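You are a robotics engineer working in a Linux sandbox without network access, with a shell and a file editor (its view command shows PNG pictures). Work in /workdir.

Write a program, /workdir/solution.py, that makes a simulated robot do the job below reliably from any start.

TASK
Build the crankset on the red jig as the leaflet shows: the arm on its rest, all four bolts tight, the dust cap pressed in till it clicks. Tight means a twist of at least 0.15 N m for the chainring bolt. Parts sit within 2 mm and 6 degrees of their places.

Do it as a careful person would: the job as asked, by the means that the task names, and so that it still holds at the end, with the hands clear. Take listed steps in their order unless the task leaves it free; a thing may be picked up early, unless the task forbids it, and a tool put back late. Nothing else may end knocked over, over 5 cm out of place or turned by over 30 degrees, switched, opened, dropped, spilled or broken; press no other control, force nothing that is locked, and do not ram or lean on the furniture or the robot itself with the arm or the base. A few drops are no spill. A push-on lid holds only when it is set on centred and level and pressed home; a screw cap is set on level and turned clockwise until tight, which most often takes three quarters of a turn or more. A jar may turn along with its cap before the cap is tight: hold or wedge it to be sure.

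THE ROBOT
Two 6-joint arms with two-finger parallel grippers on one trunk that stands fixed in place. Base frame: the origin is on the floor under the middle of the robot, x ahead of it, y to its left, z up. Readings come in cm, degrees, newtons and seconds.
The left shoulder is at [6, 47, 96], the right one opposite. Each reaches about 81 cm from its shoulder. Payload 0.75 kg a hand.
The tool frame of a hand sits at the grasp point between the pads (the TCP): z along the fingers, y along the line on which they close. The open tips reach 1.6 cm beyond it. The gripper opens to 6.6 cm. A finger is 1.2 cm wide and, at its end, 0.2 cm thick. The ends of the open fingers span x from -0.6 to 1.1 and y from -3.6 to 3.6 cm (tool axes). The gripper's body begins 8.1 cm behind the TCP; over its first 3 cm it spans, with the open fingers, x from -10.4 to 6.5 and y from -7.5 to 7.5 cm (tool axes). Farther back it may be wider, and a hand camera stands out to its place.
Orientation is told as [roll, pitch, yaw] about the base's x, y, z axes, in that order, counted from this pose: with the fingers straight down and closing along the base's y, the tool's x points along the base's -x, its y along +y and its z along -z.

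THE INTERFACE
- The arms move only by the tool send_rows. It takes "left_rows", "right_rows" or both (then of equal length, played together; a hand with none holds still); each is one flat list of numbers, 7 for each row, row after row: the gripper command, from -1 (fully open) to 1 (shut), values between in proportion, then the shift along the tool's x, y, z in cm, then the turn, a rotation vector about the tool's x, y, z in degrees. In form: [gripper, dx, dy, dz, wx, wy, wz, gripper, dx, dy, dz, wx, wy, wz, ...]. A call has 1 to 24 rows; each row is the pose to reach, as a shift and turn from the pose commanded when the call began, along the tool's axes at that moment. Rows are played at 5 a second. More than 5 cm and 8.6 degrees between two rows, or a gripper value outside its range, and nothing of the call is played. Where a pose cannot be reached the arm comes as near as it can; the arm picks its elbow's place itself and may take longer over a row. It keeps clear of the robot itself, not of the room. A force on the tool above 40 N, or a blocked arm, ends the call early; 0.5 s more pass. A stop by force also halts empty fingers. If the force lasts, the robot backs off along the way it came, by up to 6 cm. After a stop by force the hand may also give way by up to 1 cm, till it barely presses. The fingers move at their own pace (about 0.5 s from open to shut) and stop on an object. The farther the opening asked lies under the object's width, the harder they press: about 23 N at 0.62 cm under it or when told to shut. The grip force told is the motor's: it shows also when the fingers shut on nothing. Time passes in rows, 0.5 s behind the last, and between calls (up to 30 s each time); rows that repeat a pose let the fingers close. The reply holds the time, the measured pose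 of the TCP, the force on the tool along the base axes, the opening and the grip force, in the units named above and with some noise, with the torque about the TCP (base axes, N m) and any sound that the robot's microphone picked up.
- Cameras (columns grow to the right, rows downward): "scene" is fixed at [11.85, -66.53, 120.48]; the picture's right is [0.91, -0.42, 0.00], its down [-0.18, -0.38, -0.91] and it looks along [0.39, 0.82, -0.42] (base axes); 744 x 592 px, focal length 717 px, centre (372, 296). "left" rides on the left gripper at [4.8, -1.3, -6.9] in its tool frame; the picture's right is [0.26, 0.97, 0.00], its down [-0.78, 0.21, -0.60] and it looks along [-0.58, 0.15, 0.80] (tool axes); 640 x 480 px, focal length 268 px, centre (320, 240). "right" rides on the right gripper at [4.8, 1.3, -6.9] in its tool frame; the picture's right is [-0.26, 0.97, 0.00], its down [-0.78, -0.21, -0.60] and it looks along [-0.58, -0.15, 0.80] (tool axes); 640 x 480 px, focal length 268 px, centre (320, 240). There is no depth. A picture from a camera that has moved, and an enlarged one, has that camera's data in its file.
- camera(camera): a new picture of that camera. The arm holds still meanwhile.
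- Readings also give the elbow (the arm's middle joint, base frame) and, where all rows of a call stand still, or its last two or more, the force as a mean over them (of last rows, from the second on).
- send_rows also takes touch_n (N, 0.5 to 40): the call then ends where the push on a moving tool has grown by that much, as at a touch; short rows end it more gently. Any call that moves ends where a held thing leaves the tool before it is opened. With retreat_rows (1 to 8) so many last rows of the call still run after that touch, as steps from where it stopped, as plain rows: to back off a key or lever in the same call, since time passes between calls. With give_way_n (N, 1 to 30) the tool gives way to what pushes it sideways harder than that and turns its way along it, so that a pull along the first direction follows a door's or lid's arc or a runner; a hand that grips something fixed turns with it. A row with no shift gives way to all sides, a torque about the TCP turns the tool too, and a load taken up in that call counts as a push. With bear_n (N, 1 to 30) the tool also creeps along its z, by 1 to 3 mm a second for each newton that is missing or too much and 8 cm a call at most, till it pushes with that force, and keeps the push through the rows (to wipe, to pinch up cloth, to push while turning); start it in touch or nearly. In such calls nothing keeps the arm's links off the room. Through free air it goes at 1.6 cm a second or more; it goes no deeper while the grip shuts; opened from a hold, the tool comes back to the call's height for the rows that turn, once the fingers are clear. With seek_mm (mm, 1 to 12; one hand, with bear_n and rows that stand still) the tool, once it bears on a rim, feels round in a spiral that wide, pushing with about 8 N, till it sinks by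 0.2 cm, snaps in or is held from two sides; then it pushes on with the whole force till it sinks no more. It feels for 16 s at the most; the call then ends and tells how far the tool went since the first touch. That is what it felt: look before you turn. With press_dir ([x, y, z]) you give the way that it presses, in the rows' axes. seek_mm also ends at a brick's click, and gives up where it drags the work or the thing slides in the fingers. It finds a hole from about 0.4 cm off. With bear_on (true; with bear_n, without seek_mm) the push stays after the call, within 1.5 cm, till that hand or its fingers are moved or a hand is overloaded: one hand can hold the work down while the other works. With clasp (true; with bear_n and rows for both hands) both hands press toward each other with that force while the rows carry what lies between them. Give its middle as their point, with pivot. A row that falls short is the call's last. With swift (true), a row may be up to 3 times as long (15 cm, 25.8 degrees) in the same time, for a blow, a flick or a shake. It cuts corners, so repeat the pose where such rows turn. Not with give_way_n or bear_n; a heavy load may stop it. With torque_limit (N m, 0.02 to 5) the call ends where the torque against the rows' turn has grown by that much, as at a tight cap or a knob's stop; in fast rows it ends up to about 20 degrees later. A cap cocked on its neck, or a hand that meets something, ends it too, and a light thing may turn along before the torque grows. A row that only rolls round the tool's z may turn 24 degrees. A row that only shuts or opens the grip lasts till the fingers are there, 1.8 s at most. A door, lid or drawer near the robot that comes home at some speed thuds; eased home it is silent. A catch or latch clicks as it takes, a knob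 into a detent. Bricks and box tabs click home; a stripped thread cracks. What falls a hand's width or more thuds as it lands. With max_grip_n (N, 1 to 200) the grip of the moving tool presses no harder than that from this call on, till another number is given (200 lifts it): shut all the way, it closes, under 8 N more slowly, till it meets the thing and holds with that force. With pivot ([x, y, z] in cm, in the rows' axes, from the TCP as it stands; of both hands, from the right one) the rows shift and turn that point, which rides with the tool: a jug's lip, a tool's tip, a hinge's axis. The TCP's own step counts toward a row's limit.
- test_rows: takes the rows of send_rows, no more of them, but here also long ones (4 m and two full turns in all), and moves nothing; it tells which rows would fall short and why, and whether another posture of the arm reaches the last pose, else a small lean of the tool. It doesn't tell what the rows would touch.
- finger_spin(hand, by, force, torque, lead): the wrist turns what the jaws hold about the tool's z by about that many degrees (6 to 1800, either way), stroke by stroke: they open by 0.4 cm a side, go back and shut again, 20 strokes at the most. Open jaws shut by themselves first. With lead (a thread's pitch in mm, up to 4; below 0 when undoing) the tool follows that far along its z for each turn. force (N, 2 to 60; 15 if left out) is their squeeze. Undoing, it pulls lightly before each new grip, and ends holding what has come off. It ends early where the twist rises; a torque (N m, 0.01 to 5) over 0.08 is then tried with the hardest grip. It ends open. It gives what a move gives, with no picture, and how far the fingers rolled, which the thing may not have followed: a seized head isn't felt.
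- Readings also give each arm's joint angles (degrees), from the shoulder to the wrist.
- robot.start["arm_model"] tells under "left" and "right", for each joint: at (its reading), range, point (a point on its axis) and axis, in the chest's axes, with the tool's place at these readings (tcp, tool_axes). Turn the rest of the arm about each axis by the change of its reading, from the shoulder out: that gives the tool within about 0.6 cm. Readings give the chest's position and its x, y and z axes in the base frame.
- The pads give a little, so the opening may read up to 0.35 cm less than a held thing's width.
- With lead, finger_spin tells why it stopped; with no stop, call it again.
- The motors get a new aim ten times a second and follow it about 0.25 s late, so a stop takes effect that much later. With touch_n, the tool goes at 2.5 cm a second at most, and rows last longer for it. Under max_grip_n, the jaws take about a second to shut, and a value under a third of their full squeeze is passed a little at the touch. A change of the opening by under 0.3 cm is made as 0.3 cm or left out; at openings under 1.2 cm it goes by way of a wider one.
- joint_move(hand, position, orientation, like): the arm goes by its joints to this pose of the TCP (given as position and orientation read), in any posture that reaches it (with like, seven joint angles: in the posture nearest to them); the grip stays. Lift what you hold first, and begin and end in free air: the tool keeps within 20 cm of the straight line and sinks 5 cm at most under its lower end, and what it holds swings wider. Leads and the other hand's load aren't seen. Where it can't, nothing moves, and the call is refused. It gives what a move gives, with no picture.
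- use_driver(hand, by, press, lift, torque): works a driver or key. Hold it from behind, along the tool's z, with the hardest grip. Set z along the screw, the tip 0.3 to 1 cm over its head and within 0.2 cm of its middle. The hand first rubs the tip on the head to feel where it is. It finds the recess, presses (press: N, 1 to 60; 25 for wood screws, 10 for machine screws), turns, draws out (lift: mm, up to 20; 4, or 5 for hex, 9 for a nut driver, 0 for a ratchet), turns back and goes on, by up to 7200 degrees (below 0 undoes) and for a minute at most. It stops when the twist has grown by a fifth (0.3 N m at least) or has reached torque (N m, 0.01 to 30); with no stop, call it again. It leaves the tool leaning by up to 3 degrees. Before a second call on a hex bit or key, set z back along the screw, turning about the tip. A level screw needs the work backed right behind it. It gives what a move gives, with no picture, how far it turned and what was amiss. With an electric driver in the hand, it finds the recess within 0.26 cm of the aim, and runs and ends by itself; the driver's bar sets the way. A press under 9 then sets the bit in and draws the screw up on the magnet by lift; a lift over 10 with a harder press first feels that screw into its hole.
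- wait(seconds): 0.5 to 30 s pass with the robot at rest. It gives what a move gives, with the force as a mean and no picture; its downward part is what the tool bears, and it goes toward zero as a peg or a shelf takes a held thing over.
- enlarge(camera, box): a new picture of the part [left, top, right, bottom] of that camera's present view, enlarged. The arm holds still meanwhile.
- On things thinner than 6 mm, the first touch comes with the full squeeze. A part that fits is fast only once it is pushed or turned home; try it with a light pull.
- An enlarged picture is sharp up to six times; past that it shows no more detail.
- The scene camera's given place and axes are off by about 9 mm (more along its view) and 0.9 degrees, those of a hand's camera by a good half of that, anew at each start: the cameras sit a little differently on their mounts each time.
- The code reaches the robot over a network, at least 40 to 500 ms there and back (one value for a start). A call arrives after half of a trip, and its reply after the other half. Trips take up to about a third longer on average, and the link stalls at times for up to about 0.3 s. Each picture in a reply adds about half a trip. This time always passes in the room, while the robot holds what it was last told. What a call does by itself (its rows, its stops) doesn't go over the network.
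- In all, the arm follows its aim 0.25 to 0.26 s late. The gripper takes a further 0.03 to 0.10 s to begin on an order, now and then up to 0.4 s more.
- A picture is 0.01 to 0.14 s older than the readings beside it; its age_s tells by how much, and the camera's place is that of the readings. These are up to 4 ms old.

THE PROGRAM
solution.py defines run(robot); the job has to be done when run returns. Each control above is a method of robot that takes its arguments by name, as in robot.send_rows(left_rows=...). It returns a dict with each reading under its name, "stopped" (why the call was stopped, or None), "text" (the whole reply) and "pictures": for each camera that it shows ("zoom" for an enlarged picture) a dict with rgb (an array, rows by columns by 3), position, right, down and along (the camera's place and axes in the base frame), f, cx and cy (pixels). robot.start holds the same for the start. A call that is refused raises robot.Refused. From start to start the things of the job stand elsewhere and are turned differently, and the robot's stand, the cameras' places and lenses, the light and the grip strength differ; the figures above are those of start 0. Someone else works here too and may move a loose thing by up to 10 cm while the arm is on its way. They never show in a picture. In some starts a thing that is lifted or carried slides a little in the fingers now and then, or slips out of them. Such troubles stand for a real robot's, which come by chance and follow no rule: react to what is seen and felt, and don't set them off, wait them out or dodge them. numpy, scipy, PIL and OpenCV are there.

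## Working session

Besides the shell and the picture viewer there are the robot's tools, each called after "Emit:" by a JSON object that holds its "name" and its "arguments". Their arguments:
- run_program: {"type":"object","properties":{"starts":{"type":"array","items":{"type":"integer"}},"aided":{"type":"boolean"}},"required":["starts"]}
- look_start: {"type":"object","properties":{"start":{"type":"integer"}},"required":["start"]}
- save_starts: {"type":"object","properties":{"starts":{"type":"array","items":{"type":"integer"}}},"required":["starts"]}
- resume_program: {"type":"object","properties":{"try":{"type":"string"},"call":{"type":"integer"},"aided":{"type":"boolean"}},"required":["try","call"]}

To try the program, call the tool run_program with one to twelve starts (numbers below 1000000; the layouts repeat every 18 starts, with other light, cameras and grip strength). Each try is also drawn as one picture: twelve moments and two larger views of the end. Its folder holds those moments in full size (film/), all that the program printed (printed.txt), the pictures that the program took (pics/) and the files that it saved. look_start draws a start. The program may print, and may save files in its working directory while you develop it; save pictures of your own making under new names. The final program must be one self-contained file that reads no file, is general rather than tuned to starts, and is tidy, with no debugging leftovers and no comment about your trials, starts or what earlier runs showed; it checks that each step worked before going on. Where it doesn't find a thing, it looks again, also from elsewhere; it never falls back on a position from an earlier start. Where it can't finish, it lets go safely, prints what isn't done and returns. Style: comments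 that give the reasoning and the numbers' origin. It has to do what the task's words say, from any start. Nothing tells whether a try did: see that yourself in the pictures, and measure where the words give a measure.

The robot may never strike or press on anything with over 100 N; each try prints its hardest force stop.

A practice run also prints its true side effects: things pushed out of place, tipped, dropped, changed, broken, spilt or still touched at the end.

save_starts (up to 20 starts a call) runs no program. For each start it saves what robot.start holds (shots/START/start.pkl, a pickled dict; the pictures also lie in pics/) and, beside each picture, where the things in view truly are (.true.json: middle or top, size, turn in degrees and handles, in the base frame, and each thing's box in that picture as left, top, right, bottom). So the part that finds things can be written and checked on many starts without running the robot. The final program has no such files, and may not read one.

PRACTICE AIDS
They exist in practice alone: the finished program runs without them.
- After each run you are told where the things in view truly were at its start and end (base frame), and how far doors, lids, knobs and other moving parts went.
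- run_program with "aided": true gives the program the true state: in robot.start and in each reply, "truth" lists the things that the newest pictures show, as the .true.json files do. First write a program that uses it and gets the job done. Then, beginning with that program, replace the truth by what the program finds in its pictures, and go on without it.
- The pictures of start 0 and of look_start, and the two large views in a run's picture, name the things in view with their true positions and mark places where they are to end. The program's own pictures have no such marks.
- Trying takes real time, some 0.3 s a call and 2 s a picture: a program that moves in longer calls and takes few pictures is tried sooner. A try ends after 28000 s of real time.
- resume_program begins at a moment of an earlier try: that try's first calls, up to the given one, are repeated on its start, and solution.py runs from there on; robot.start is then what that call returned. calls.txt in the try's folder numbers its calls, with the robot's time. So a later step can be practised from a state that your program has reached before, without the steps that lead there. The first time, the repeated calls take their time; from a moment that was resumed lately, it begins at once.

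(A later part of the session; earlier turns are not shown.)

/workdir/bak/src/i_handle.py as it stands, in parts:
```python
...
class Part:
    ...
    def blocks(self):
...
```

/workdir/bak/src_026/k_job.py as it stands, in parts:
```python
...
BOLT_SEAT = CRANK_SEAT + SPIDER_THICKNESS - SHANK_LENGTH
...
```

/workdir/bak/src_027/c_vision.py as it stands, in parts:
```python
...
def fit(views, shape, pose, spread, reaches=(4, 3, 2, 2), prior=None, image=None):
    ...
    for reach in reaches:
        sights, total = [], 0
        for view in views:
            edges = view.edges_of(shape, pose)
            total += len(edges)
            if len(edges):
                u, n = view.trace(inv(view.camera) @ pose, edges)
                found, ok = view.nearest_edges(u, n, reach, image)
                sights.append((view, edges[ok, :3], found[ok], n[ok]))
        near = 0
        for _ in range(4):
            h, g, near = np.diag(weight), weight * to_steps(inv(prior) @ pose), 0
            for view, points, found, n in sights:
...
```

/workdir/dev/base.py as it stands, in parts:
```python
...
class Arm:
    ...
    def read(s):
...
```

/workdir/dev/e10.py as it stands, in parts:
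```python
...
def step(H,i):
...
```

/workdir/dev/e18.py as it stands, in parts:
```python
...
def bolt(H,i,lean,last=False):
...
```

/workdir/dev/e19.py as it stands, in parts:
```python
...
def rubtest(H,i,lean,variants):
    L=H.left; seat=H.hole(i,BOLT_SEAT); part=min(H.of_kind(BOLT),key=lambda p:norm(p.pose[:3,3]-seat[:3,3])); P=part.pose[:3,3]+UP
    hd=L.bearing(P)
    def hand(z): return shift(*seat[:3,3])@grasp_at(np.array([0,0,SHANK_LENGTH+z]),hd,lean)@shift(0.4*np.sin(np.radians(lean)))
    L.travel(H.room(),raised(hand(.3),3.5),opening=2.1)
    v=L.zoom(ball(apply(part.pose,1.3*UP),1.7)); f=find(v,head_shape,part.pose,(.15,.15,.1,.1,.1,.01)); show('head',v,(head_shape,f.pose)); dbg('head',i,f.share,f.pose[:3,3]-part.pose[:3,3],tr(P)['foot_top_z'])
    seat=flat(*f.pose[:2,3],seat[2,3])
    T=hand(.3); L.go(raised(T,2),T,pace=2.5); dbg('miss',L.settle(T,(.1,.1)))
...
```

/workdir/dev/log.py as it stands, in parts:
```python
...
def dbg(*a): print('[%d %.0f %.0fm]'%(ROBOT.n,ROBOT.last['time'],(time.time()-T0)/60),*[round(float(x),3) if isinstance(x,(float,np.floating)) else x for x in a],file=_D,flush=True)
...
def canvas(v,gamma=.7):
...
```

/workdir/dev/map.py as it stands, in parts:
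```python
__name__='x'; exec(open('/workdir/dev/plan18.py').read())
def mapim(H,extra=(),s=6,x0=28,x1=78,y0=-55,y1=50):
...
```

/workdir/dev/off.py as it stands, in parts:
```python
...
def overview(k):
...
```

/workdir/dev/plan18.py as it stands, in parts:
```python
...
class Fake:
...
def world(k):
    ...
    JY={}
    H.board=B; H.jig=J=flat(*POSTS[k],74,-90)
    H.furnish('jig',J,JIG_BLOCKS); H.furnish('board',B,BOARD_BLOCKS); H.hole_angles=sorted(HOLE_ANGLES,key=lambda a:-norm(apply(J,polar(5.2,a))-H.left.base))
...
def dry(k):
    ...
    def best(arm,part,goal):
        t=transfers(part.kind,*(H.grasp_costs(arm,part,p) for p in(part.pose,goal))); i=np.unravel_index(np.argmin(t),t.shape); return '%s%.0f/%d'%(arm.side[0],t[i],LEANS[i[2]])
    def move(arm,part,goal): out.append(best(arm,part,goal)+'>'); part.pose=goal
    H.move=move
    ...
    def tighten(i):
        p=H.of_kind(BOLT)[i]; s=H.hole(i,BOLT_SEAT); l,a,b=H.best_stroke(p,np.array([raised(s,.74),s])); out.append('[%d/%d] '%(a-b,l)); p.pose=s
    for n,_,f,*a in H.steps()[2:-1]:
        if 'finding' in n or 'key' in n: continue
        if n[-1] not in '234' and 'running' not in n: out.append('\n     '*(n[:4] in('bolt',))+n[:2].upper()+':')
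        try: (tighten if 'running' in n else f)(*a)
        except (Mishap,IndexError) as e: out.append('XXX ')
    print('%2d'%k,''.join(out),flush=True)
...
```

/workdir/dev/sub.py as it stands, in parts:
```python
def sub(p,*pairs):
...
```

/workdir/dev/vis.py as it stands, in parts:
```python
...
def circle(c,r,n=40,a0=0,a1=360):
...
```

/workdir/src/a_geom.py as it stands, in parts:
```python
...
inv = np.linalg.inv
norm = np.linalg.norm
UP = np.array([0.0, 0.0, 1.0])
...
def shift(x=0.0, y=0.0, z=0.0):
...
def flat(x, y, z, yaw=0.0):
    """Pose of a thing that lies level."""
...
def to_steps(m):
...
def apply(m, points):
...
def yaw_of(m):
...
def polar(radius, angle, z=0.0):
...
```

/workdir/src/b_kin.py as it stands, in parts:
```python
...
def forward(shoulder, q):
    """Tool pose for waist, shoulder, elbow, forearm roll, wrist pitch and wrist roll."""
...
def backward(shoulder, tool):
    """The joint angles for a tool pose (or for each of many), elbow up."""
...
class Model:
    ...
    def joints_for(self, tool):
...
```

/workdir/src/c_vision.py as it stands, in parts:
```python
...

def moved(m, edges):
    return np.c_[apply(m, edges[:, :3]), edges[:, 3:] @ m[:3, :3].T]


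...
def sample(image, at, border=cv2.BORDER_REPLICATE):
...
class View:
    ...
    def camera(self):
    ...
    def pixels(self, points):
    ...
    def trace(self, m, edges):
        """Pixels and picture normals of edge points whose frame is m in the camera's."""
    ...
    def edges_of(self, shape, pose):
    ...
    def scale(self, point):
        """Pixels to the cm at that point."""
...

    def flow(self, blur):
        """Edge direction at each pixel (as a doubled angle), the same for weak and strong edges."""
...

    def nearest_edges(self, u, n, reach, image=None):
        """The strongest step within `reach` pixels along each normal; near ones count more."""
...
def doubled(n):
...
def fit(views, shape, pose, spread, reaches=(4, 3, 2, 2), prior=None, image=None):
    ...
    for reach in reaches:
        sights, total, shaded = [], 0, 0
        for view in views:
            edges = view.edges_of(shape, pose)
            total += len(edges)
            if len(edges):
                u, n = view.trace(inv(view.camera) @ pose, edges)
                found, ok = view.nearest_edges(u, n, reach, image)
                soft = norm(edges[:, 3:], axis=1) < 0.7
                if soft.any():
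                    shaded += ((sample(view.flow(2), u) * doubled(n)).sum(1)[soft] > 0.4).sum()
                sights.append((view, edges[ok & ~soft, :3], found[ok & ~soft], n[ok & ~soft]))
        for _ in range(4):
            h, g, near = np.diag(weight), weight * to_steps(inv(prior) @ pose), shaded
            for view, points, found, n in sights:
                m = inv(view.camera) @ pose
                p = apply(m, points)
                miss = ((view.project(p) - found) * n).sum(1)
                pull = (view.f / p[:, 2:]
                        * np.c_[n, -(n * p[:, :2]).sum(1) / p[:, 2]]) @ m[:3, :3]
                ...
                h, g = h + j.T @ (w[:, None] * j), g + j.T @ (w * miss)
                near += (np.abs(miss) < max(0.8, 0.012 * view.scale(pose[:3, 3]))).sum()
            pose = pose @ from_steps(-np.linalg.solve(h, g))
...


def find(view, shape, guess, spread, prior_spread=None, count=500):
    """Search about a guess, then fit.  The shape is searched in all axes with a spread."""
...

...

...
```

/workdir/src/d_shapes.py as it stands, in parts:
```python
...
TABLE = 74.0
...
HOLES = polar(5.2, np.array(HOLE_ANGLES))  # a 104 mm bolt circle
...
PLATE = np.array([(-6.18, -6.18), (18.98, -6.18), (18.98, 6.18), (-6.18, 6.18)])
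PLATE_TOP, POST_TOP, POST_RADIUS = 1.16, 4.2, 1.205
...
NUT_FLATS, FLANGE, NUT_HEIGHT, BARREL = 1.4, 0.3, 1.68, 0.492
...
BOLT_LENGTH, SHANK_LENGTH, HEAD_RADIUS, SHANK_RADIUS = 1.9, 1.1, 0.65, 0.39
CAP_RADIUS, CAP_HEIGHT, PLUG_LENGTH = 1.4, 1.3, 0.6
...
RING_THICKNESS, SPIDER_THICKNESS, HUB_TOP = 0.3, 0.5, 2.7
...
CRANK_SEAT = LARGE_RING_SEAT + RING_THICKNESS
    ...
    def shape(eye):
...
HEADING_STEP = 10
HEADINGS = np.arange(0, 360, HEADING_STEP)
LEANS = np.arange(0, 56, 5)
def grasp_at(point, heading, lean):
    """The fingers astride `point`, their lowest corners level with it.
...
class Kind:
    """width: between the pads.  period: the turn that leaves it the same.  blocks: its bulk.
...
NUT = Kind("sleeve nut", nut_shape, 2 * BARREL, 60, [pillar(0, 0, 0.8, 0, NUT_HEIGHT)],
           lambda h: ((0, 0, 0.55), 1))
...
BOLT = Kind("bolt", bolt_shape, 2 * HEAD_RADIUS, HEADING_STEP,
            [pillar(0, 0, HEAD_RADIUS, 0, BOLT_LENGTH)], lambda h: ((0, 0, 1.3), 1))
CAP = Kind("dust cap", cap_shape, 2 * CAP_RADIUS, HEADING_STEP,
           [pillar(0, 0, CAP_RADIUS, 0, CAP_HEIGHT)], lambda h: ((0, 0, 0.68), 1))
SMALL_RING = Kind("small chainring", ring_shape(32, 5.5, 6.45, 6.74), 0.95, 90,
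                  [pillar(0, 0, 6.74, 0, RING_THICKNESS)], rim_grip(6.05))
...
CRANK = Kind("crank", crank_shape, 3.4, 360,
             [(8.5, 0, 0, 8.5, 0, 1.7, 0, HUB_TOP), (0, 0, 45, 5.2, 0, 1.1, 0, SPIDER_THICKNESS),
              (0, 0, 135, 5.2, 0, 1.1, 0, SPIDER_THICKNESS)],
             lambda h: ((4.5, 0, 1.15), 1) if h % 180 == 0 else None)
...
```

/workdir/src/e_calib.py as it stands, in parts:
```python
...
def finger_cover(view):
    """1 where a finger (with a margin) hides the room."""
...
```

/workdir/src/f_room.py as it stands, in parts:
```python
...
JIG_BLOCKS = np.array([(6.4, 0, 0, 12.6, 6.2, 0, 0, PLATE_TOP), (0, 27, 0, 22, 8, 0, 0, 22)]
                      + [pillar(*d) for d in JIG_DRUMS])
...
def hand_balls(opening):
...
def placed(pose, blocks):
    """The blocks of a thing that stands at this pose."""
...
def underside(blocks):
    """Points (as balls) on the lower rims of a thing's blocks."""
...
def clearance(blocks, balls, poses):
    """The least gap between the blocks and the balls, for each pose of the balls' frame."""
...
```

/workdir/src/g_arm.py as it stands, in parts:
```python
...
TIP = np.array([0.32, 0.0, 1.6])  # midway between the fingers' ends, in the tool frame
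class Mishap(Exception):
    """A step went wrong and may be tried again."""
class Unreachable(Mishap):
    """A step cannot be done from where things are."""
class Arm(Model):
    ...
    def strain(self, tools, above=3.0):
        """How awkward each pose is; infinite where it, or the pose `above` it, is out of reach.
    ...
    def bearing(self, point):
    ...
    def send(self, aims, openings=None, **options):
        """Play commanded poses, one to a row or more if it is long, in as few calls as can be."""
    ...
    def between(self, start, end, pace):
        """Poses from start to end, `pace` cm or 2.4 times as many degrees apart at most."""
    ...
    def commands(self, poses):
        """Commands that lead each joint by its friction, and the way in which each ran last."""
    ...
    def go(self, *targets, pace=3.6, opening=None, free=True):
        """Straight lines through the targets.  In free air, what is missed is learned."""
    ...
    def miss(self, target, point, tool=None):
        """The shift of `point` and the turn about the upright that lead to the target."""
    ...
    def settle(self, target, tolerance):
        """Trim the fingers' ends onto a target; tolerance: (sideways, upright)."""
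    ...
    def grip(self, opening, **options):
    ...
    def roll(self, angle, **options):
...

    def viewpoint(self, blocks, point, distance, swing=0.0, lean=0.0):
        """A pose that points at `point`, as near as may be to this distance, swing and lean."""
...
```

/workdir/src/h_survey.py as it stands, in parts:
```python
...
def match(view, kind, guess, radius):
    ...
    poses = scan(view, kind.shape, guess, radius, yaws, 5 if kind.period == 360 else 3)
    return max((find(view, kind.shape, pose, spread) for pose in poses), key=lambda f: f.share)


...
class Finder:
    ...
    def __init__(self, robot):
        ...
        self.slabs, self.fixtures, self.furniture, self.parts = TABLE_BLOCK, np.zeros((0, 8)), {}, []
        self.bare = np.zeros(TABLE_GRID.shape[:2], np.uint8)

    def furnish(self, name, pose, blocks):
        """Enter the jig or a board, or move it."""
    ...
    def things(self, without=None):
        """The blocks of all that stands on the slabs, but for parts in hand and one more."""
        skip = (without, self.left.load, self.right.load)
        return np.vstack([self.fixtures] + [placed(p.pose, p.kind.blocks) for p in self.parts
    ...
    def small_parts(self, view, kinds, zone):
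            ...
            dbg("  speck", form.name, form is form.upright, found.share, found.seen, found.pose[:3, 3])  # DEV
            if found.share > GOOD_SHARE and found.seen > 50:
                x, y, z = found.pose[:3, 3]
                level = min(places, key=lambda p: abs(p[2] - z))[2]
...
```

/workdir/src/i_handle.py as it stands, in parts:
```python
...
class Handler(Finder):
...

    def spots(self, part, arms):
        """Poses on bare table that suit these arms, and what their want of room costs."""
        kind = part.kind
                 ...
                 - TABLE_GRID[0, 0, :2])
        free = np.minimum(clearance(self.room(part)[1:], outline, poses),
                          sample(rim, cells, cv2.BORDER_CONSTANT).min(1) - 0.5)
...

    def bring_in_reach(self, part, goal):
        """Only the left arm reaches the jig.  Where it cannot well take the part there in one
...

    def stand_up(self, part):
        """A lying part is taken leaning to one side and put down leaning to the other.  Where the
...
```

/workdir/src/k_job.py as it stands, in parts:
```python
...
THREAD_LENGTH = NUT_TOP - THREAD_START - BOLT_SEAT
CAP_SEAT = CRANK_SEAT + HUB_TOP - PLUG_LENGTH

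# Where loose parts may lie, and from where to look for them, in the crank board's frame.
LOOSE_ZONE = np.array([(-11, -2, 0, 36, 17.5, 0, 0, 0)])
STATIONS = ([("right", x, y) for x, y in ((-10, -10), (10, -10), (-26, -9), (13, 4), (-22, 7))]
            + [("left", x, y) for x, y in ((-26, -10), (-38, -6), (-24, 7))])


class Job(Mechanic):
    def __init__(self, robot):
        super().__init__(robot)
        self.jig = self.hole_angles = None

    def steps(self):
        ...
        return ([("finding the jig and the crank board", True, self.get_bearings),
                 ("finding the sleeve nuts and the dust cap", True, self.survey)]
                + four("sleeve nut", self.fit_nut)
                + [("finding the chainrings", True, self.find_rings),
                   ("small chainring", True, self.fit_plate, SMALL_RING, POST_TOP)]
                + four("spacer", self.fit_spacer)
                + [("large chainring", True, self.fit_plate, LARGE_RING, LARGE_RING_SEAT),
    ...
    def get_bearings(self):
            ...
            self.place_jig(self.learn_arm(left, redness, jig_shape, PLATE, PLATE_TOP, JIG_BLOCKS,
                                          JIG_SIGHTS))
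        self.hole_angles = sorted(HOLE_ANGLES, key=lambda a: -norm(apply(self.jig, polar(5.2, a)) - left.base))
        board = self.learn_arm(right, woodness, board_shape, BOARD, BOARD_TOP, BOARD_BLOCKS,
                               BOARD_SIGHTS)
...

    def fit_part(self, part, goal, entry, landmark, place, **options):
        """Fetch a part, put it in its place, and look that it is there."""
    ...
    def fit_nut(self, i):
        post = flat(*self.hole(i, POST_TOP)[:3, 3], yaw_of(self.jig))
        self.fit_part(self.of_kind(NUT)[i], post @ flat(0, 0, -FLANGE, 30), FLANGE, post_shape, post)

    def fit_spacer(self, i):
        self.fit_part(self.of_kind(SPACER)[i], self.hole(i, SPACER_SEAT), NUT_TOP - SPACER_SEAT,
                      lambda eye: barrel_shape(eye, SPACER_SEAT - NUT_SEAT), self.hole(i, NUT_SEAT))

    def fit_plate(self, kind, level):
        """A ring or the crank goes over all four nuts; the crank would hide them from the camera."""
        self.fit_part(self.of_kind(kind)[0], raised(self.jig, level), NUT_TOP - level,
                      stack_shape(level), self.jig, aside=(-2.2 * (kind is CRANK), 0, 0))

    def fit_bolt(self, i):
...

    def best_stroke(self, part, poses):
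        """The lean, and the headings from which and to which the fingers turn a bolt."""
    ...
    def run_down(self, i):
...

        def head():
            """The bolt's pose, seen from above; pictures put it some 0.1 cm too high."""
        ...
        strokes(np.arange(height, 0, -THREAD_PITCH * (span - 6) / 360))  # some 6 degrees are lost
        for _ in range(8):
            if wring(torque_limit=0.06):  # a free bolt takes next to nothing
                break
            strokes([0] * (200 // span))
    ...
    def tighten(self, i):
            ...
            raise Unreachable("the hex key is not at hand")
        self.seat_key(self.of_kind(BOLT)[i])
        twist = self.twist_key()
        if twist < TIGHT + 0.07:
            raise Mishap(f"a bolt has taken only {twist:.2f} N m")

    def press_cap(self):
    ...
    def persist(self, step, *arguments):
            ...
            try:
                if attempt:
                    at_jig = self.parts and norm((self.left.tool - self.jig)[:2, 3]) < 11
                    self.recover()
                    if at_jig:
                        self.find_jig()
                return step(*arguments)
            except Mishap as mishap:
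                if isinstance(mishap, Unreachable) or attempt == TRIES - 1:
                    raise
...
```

View /tmp/a.png

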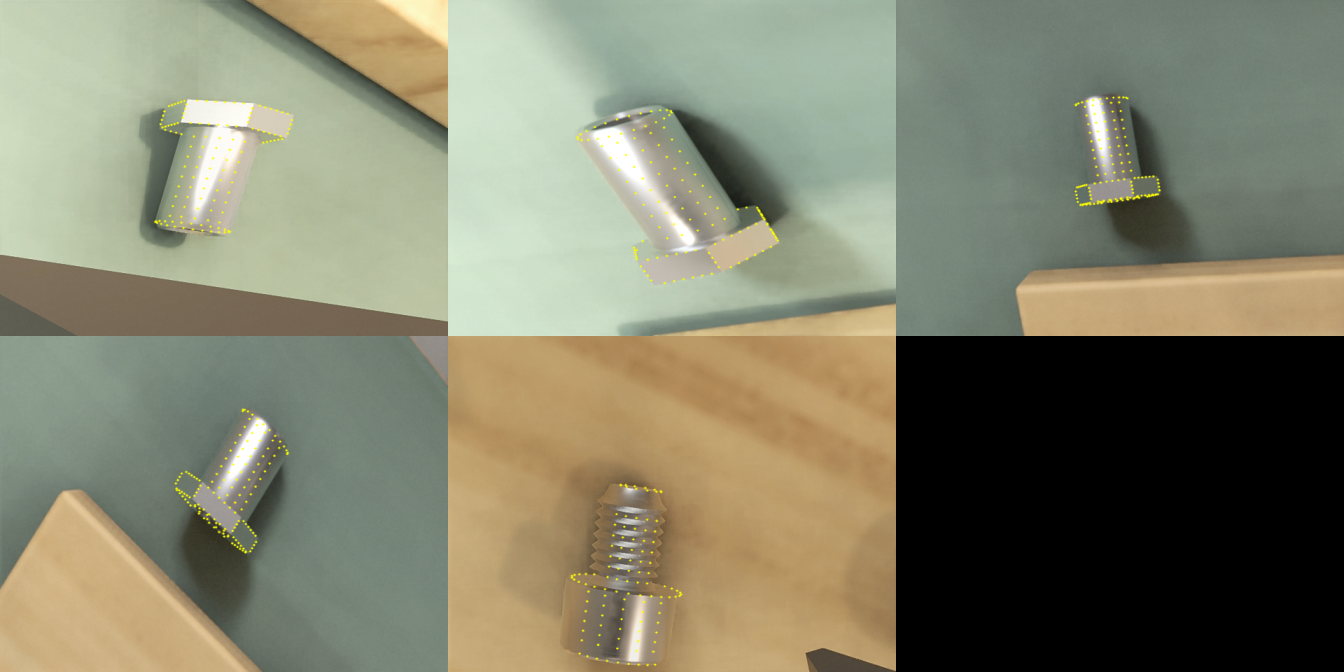

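```bash
cd /workdir; python3 - <<'E'
exec(open('dev/sub.py').read())
sub('src/c_vision.py',
"""        sights, total, shaded = [], 0, 0
        for view in views:
            edges = view.edges_of(shape, pose)
            total += len(edges)
""","""        sights, total = [], 0
        for view in views:
            edges = view.edges_of(shape, pose)
            edges = edges[~is_shading(edges)]
            total += len(edges)
""",
"""                soft = norm(edges[:, 3:], axis=1) < 0.7
                if soft.any():
                    shaded += ((sample(view.flow(2), u) * doubled(n)).sum(1)[soft] > 0.4).sum()
                sights.append((view, edges[ok & ~soft, :3], found[ok & ~soft], n[ok & ~soft]))
""","""                sights.append((view, edges[ok, :3], found[ok], n[ok]))
""",
"weight * to_steps(inv(prior) @ pose), shaded","weight * to_steps(inv(prior) @ pose), 0",
"(np.abs(miss) < max(0.8, 0.012 * view.scale(pose[:3, 3]))).sum()","(np.abs(miss) < view.tolerance(pose)).sum()",
"""def moved(m, edges):""","""def is_shading(edges):
    return norm(edges[:, 3:], axis=1) < 0.7


def moved(m, edges):""",
"""    def flow(self, blur):""","""    def tolerance(self, pose):
        \"\"\"Within how many pixels an edge of a thing at this pose counts as found.\"\"\"
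        return max(0.8, 0.012 * self.scale(pose[:3, 3]))

    def flow(self, blur):""",
"""def find(view, shape, guess,""","""def shaded_share(view, shape, pose):
    \"\"\"The share for a shape with shading, scaled to match that of a shape with edges alone.

    A table's rim has shades as well, but all of one direction; so those across must show too.
    \"\"\"
    edges = view.edges_of(shape, pose)
    if len(edges) < 8:
        return 0.0
    u, n = view.trace(inv(view.camera) @ pose, edges)
    found, ok = view.nearest_edges(u, n, 2)
    hit = np.where(is_shading(edges), (sample(view.flow(2), u) * doubled(n)).sum(1) > 0.4,
                   ok & (norm(found - u, axis=1) < view.tolerance(pose)))
    across = doubled(n) @ doubled(n)[hit].sum(0) < 0
    return 1.4 * np.sqrt(hit.mean() * hit[across].sum() / max(across.sum(), 10))


def find(view, shape, guess,""")
sub('src/h_survey.py',
"""    return max((find(view, kind.shape, pose, spread) for pose in poses), key=lambda f: f.share)
""","""    fits = [find(view, kind.shape, pose, spread) for pose in poses]
    if kind is not kind.upright:
        for found in fits:
            found.share = shaded_share(view, kind.shape, found.pose)
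    return max(fits, key=lambda found: found.share)
""",
"found.seen > 50:\n                x, y, z","found.seen > 40:\n                x, y, z",
"""        self.bare = np.zeros(TABLE_GRID.shape[:2], np.uint8)
""","""        self.bare = np.zeros(TABLE_GRID.shape[:2], np.uint8)
        self.overlooked = []  # parts that a plan takes to be out of the way
""",
"skip = (without, self.left.load, self.right.load)","skip = (without, self.left.load, self.right.load, *self.overlooked)")
sub('src/i_handle.py',
'''    def spots(self, part, arms):
        """Poses on bare table that suit these arms, and what their want of room costs."""''',
'''    def spots(self, part, arms, reserved=np.zeros((0, 8))):
        """Poses on bare table that suit these arms, and what their want of room costs."""''',
"clearance(self.room(part)[1:], outline, poses)","clearance(np.vstack([self.room(part)[1:], reserved]), outline, poses)")
between('src/i_handle.py',"    def bring_in_reach(","    def stand_up(",'''    def best_move(self, part, spots, cost):
        """The cheapest way to put a part on one of these spots: its cost, the arm and the spot."""
        totals = np.array([cost + cheapest(part.kind, self.grasp_costs(arm, part, part.pose),
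                                           self.grasp_costs(arm, part, spots)) for arm in self.arms])
        k, i = np.unravel_index(np.argmin(totals), totals.shape)
        return totals[k, i], self.arms[k], spots[i]

    def best_way(self, part, goal):
        """Only the left arm reaches the jig.  Where it cannot well take the part there in one
        grasp, either arm first moves the part to a better spot; else the spot given is None."""
        kind, left = part.kind, self.left
        there = self.grasp_costs(left, part, goal)
        direct = cheapest(kind, self.grasp_costs(left, part, part.pose), there), left, None
        if direct[0] < there.min() + DETOUR + 1:
            return direct
        spots, cost = self.spots(part, self.arms)
        onward = cost + cheapest(kind, self.grasp_costs(left, part, spots), there) + DETOUR
        return min(direct, self.best_move(part, spots, onward), key=lambda way: way[0])

    def strewn(self):
        """The small parts that lie on the table itself."""
        return [part for part in self.parts
                if part.kind.small and not part.lost and part.pose[2, 3] < TABLE + 0.5]

    def clear_away(self, blocks, margin):
        """Move the small parts that lie within `margin` of these blocks."""
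        reserved = blocks + (0, 0, 0, 0, 0, margin, -1, 1)
        for part in self.strewn():
            if clearance(reserved, underside(part.kind.blocks), part.pose) < 0:
                cost, arm, spot = self.best_move(part, *self.spots(part, self.arms, reserved))
                dbg("  clear", part.kind.name, cost, arm.side, spot[:3, 3])  # DEV
                if np.isfinite(cost):
                    self.move(arm, part, spot)

    def bring_in_reach(self, part, goal):
        cost, arm, spot = self.best_way(part, goal)
        if spot is not None and not part.kind.small or cost > 3 * DETOUR and part.kind is CRANK:
            self.overlooked = self.strewn()  # there is little bare table that both arms reach
            try:
                freer, _, place = self.best_way(part, goal)
            finally:
                self.overlooked = []
            if freer < cost - DETOUR:
                self.clear_away(placed(place, part.kind.blocks), 2.5)
                cost, arm, spot = self.best_way(part, goal)
        dbg("  way", cost, arm.side, spot is not None and (spot[:3, 3], yaw_of(spot)))  # DEV
        if not np.isfinite(cost):
            raise Unreachable(f"the {part.kind.name} cannot be brought to its place")
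        if spot is not None:
            self.move(arm, part, spot)

''')
sub('src/i_handle.py',"if spot is not None and not part.kind.small or cost > 3 * DETOUR and part.kind is CRANK:","if cost > 3 * DETOUR and not part.kind.small:")
sub('src/g_arm.py',"    def viewpoint(self",'''    def drag(self, way):
        """Pull something heavy along the table, in short steps, till it has come this far.

        The load bends the soft joints, so what they lag is added to their commands; not so for
        the shoulder, which would only press down or lift.
        """
        start, lead = self.tool, np.zeros(6)
        poses = [shift(*(way * far / norm(way))) @ start for far in np.arange(0.4, norm(way) + 1.5, 0.35)]
        for pose, aim in zip(poses, self.commands(poses)[0]):
            self.send([forward(self.shoulder, backward(self.shoulder, aim) + lead)])
            dbg("   drag", self.miss(pose, TIP), lead, self.reply[self.side + "_contact_force"])  # DEV
            if norm(self.miss(start, TIP)[:2]) > norm(way) - 0.15:
                break
            lead += 0.2 * (self.joints_for(pose) - self.q) * (1, 0, 1, 1, 1, 1)
        self.relax()

    def viewpoint(self''')
sub('src/k_job.py',
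"""CAP_SEAT = CRANK_SEAT + HUB_TOP - PLUG_LENGTH
""","""CAP_SEAT = CRANK_SEAT + HUB_TOP - PLUG_LENGTH
STROKE_OPENING = BOLT.width + 0.7
STROKE_GRIP = (SHANK_LENGTH + 0.15) * UP  # low on the head, since the fingers creep up as they turn

# Beside the crank's arm the fingers only have room to turn a bolt if they stand almost upright.
UPRIGHT_REACH = 61.5
JIG_SHIFT = 4.2  # nothing may end over 5 cm out of place
# Pulled by the near post on the rest's side, the jig trails straight toward the left shoulder.
JIG = Kind("jig", jig_shape, 2 * POST_RADIUS, 360, JIG_BLOCKS[:1], lambda h: (HOLES[3] + 2.3 * UP, 1))
""",
"self.jig = self.hole_angles = None\n","self.jig = self.jig_home = self.hole_angles = None\n        self.upset = False  # whether the last thing tried went wrong\n",
"""True, self.survey)]
                + four("sleeve nut", self.fit_nut)
                + [("finding the chainrings", True, self.find_rings),
                   ("small chainring", True, self.fit_plate, SMALL_RING, POST_TOP)]
""","""True, self.survey),
                 ("finding the chainrings", True, self.find_rings),
                 ("drawing the jig within reach", False, self.draw_jig_near)]
                + four("sleeve nut", self.fit_nut)
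                + [("small chainring", True, self.fit_plate, SMALL_RING, POST_TOP)]
""",
"""                                          JIG_SIGHTS))
""","""                                          JIG_SIGHTS))
            self.jig_home = self.jig
""",
"""    def fit_part(self, part""",'''    def draw_jig_near(self):
        """Draw a far jig toward the left shoulder, as far as the ring board beside it lets it."""
        arm, far = self.left, apply(self.jig_home, polar(5.2, self.hole_angles[0]))
        goals = np.array([shift(*polar(-JIG_SHIFT, arm.bearing(far) + aside)) @ self.jig_home
                          for aside in range(0, 61, 5)])
        gaps = clearance(self.furniture["rings"], np.c_[PLATE, np.ones(4), np.zeros(4)], goals)
        goal = goals[np.argmax(gaps.clip(None, 0.8))]
        if norm((far - arm.base)[:2]) < UPRIGHT_REACH or norm((goal - self.jig)[:2, 3]) < 0.7:
            return
        self.clear_away(placed(goal, JIG.blocks), 1.0)
        self.use(arm)
        target = self.jig @ self.plan(arm, Part(JIG, self.jig), goal)[0]
        arm.travel(self.room(), raised(target, 3.5), opening=JIG.width + 1.4)
        arm.go(raised(target, 1.5), target, pace=2)
        arm.settle(target, (0.2, 0.2))
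        arm.grip(0)
        if not self.holds(arm, JIG):
            raise Mishap("the jig's post is not in the fingers")
        held = inv(arm.tool) @ self.jig
        try:
            arm.drag((goal - self.jig)[:3, 3])
        finally:
            self.place_jig(arm.tool @ held)
        arm.grip(JIG.width + 1.4)
        arm.go(raised(arm.tool, 3.5), free=False)
        self.find_jig()
        dbg("  drawn", to_steps(inv(self.jig_home) @ self.jig), to_steps(inv(self.jig_home) @ goal))  # DEV

    def fit_part(self, part''',
"""        self.fit_part(self.of_kind(NUT)[i], post @ flat(0, 0, -FLANGE, 30), FLANGE, post_shape, post)
""","""        try:
            self.fit_part(self.of_kind(NUT)[i], post @ flat(0, 0, -FLANGE, 30), FLANGE, post_shape, post)
        except Unreachable as mishap:
            crank = self.of_kind(CRANK)[0]
            if crank.pose[2, 3] < TABLE + 1:
                raise
            self.bring_in_reach(crank, raised(self.jig, CRANK_SEAT))  # it has to leave its stand anyway
            if crank.pose[2, 3] > TABLE + 1:
                raise
            raise Mishap(f"{mishap}, but the crank is now out of the way") from mishap
""")
between('src/k_job.py',"    def best_stroke(","        def head():",'''    def best_stroke(self, part, seat):
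        """The lean, and the headings from which and to which the fingers turn a bolt.

        The hand's balls have a margin of some 0.25 cm, which may be used up beside the crank's arm.
        """
        tools = seat @ np.array([[grasp_at(STROKE_GRIP, h, lean) for lean in LEANS] for h in HEADINGS])
        lack = -clearance(self.room(part), hand_balls(STROKE_OPENING), tools)
        cost = (self.left.strain(tools, 1.0) + (LEANS / 30) ** 2
                + np.where(lack < 0.45, 25 * (lack - 0.1).clip(0), np.inf))
        options = []
        for span in (30, 40, 50, 70, 100, 150):  # a swift row turns by 25 degrees at most
            worst = np.max([np.roll(cost, -k, 0) for k in range(span // HEADING_STEP + 1)], 0)
            i, j = np.unravel_index(np.argmin(worst), worst.shape)
            options.append((worst[i, j] + 150 / span, LEANS[j], HEADINGS[i] + span, HEADINGS[i]))
        dbg("  strokes", min(options))  # DEV
        if not np.isfinite(min(options)[0]):
            raise Unreachable("the fingers have no room to turn a bolt")
        return min(options)[1:]

    def run_down(self, i):
        """Turn a bolt with the fingers till it is seated, and as tight as they get it."""
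        arm, part, seat = self.left, self.of_kind(BOLT)[i], self.hole(i, BOLT_SEAT)
        lean, first, last = self.best_stroke(part, seat)
        span, opening = first - last, STROKE_OPENING

        def hand(heading, height=0.0):
            return raised(seat, height) @ grasp_at(STROKE_GRIP, heading, lean)

''')
sub('src/k_job.py',"""        for _ in range(8):
            if wring(torque_limit=0.06):  # a free bolt takes next to nothing
""","""        for _ in range(14):
            if all(wring(torque_limit=0.06) for _ in range(2)):  # a free bolt takes next to nothing
""",
"""        self.seat_key(self.of_kind(BOLT)[i])
        twist = self.twist_key()
        if twist < TIGHT + 0.07:
            raise Mishap(f"a bolt has taken only {twist:.2f} N m")
""","""        for _ in range(4):
            self.seat_key(self.of_kind(BOLT)[i])
            twist = self.twist_key()
            if twist > TIGHT + 0.07:
                return
        raise Mishap(f"a bolt has taken only {twist:.2f} N m")
""",
"""                if attempt:
                    at_jig = self.parts and norm((self.left.tool - self.jig)[:2, 3]) < 11
                    self.recover()
                    if at_jig:
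                        self.find_jig()
                return step(*arguments)
            except Mishap as mishap:
""","""                if self.upset:
                    at_jig = self.parts and norm((self.left.tool - self.jig)[:2, 3]) < 11
                    self.recover()
                    if at_jig:
                        self.find_jig()
                    self.upset = False
                return step(*arguments)
            except Mishap as mishap:
                self.upset = True
""")
sub('dev/plan18.py',"H.board=B; H.jig=J=","H.board=B; H.jig=H.jig_home=J=",
"l,a,b=H.best_stroke(p,np.array([raised(s,.74),s]))","l,a,b=H.best_stroke(p,s)",
"    for n,_,f,*a in H.steps()[2:-1]:\n","""    L=H.left
    def travel(b,t,**k): L.q=L.joints_for(t)
    def drag(w): L.q=L.joints_for(shift(*w)@L.tool); out.append('drag(%.1f,%.1f) '%tuple(w[:2]))
    L.travel=travel; L.go=lambda *t,**k:travel(0,t[-1]); L.settle=L.grip=H.use=H.find_jig=lambda *a:0; H.holds=lambda *a:True; L.drag=drag
    for n,_,f,*a in H.steps()[2:-1]:
""",
"        except (Mishap,IndexError) as e: out.append('XXX ')","""        except (Unreachable,IndexError) as e: out.append('XXX ')
        except Mishap:
            out.append('(retry)')
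            try: f(*a)
            except Mishap: out.append('XXX ')""",
"out.append(best(arm,part,goal)+'>'); part.pose=goal","out.append(best(arm,part,goal)+'>'+part.kind.name[0].upper()*(part.kind in(CAP,CRANK))); part.pose=goal")
E
(python3 dev/plan18.py 0 1 2 3 4 5 6 7 8 > /tmp/p1 2>&1 & python3 dev/plan18.py 9 10 11 12 13 14 15 16 17 > /tmp/p2 2>&1; wait); cat /tmp/p1 /tmp/p2 | sed 's/SP:.*LA/LA/'
```

```text
 0 DR:SL:l2/20 r2/15>l0/10 r1/15>l0/5 r2/15>l0/0 SM:l0/0 LA:l0/5 CR:l0/10>Dr11/50>Cl2/10 
     BO:l1/20 [50/15] l1/20 [100/15] l2/25 [70/0] l3/25 [150/0] DU:l0/10 
 1 DR:SL:l1/10 l0/5 r0/10>l0/5 r0/5>l0/10 SM:l0/0 LA:l0/0 CR:r5/30>Cl1/5 
     BO:l2/20 [50/15] l3/25 [150/5] l3/30 [70/0] r0/10>l0/5 [150/0] DU:r0/0>Dl0/10 
 2 DR:SL:l1/15 l2/25 r1/10>l1/15 Ur5/30>r1/15>l0/10 SM:l0/0 LA:l0/0 CR:XXX 
     BO:l1/20 [100/25] l1/20 [100/15] l1/20 [150/0] l2/25 [150/0] DU:l0/10 
 3 DR:SL:l1/15 r1/10>l0/5 r3/20>l0/0 r7/40>l0/0 SM:l0/0 LA:l0/0 CR:r8/45>Cl1/5 
     BO:l1/15 [50/15] l1/20 [150/5] l2/20 [70/0] l3/25 [150/0] DU:r1/10>Dl0/5 
 4 DR:drag(-3.3,2.6) SL:r0/0>l1/15 r0/5>l0/5 r0/0>l0/5 r2/10>l0/0 SM:l0/0 LA:l0/0 CR:r2/20>Cl1/10 
     BO:r0/0>l1/15 [50/10] r0/5>l0/5 [150/5] r0/5>l0/5 [70/0] r0/5>l0/5 [150/0] DU:l1/20 
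 5 DR:SL:l0/0 r1/10>l0/0 r1/10>l0/0 r1/10>l0/0 SM:l0/0 LA:l0/0 CR:l11/50 
     BO:l0/10 [70/0] l1/15 [150/0] l1/15 [70/0] l2/20 [150/0] DU:l0/0 
 6 DR:drag(-3.7,2.0) SL:l2/25 r0/0>l0/5 Ur1/0>Ur5/30>l1/15 r0/0>l0/5 SM:l0/0 LA:l0/0 CR:XXX 
     BO:r0/0>l1/15 [100/20] r0/0>l0/5 [150/5] r0/0>l0/5 [150/5] r0/0>l0/5 [150/0] DU:r0/0>Dl0/5 
 7 DR:SL:l0/10 l0/5 r2/20>C(retry)r6/35>l0/10 r1/0>l0/10 SM:l0/0 LA:l0/0 CR:l1/5 
     BO:l1/20 [70/5] l2/25 [150/0] l2/25 [70/0] r0/0>l0/5 [150/0] DU:l2/25 
 8 DR:r1/20>drag(-3.5,2.3) SL:l4/35 r0/10>l3/30 XXX r8/40>l0/10 SM:l1/15 LA:l1/15 CR:XXX 
     BO:r0/10>l4/35 [50/40] r1/15>l2/30 [70/35] r0/10>l1/25 [70/25] r0/10>l1/25 [100/15] DU:l2/25 
 9 DR:SL:r0/0>l1/15 r2/25>l0/5 r0/0>l0/5 r1/0>l0/5 SM:l0/0 LA:l0/0 CR:r1/10>Cl1/15 
     BO:l4/25 [50/10] r0/0>l0/5 [100/10] r0/0>l0/5 [70/10] r0/5>l0/0 [150/0] DU:l1/20 
10 DR:drag(-3.2,2.8) SL:l1/25 r0/5>l1/10 r1/5>l0/10 r0/0>l0/5 SM:l0/0 LA:l0/0 CR:r1/5>Cl3/20 
     BO:r0/0>l3/25 [30/20] r0/5>l1/15 [100/15] r0/5>l1/10 [70/20] r0/5>l0/5 [150/0] DU:l1/20 
11 DR:SL:r0/5>l0/10 r0/10>l0/0 r0/0>l0/5 r7/40>l0/0 SM:l0/0 LA:l0/0 CR:r4/25>Cl1/0 
     BO:l1/20 [70/5] l2/25 [150/0] l2/25 [70/0] r0/5>l0/5 [150/0] DU:l0/0 
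12 DR:drag(-3.0,2.9) SL:r0/0>l1/15 r0/0>l0/5 r1/0>l0/5 Ur4/30>l1/15 SM:l0/0 LA:l0/0 CR:r1/5>Cl1/10 
     BO:r0/0>l1/15 [50/10] r0/0>l0/5 [150/0] r0/0>l0/5 [70/0] r0/0>l0/5 [150/0] DU:r1/0>Dl0/5 
13 DR:SL:l0/10 l2/25 r0/5>l0/10 r6/35>l0/0 SM:l0/0 LA:l0/0 CR:r3/20>Dr3/25>Cl0/5 
     BO:l1/15 [70/5] l2/25 [150/0] l2/25 [70/0] r0/0>l0/5 [150/0] DU:r4/30>Dl0/0 
14 DR:drag(-3.7,2.0) SL:l1/10 l0/5 l3/25 r2/15>l0/5 SM:l0/0 LA:l0/0 CR:XXX 
     BO:l1/25 [100/20] l3/30 [150/5] l3/30 [150/0] r1/20>l0/5 [150/0] DU:l1/20 
15 DR:drag(-3.7,2.0) SL:l1/15 r1/15>l0/5 r2/15>l0/5 r6/35>l0/0 SM:l0/0 LA:l0/0 CR:XXX 
     BO:l1/20 [100/20] l2/25 [150/5] l3/25 [150/0] r1/20>l0/5 [150/0] DU:r1/15>Dl0/5 
16 DR:SL:l1/15 r0/0>l0/5 r0/0>l0/5 r1/0>l0/5 SM:l0/0 LA:l0/0 CR:r1/10>Cl1/15 
     BO:l3/25 [50/10] l4/30 [100/10] r0/0>l0/5 [70/10] r0/5>l0/0 [150/0] DU:r0/0>Dl0/5 
17 DR:drag(-3.7,2.0) SL:l3/30 r1/10>l1/15 r1/10>l1/15 r2/20>l1/15 SM:l0/0 LA:l0/5 CR:XXX 
     BO:l3/30 [100/20] r1/20>l1/15 [150/5] r1/15>l1/15 [150/0] r1/15>l1/15 [150/0] DU:l0/5 
```

```bash
cd /workdir; cat > /tmp/bm.py <<'E'
exec(open('/workdir/dev/plan18.py').read().split("def dry")[0])
ims=[];OUT={}
for k in (20,22,24,26,28,33,35,21):
    R,T,J,B=overview(k); H=world(k%18); H.bare[:]=0; s=5
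    X,Y=np.meshgrid(np.arange(75,20,-1/s),np.arange(45,-50,-1/s),indexing='ij'); im=np.zeros(X.shape+(3,),'u1'); best=np.full(X.shape,99.)
    for n in R.shows:
        if n[1]!='over': continue
        v=R.view(n[2]); P=np.stack([X,Y,0*X+74],-1); u=v.pixels(P); d=norm(P-v.camera[:3,3],axis=-1)
        ok=(sample(1-finger_cover(v),u,cv2.BORDER_CONSTANT)>0)&(d<best)&(d<50); im[ok]=sample(canvas(v),u)[ok]; best[ok]=d[ok]; H.map_table(v)
    g=TABLE_GRID[H.bare>0]; OUT[k]=H.bare.copy()
    for p in g[::1]: cv2.circle(im,(int((45-p[1])*s),int((75-p[0])*s)),0,(255,0,255),-1)
    e=apply(inv(B),g); e=e[(e[:,0]>-35)&(e[:,0]<15)]; print(k,k%18,'edge in board frame %.1f'%np.percentile(e[:,1],.5),'edge x %.1f'%np.percentile(g[:,0],.5),'jig',J[:2,3],'%.0f'%yaw_of(J),'board',B[:2,3],'%.0f'%yaw_of(B))
    cv2.putText(im,str(k%18),(5,25),0,.8,(255,255,255),2); ims.append(im)
cv2.imwrite('/tmp/a.png',np.vstack([np.hstack(ims[i:i+2]) for i in range(0,8,2)]))
E
rm -f /tmp/a.png; python3 /tmp/bm.py
```

```text
20 2 edge in board frame -16.3 edge x 38.0 jig [57.98 26.45] -90 board [ 52.91 -10.82] -92
22 4 edge in board frame -14.1 edge x 32.0 jig [52.84 11.35] -90 board [ 46.31 -26.05] -89
24 6 edge in board frame -14.6 edge x 28.0 jig [48.2   6.36] -90 board [ 42.53 -31.44] -90
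26 8 edge in board frame -14.7 edge x 43.0 jig [63.59 11.46] -89 board [ 57.53 -26.46] -90
28 10 edge in board frame -13.1 edge x 32.0 jig [53.28  6.46] -90 board [ 45.1  -34.04] -88
33 15 edge in board frame -15.6 edge x 38.0 jig [58.03 21.41] -90 board [ 53.09 -16.41] -91
35 17 edge in board frame -18.2 edge x 37.0 jig [57.83 21.42] -90 board [ 54.86 -20.06] -91
21 3 edge in board frame -15.1 edge x 32.0 jig [53.25 21.38] -90 board [ 47.04 -16.6 ] -89
```

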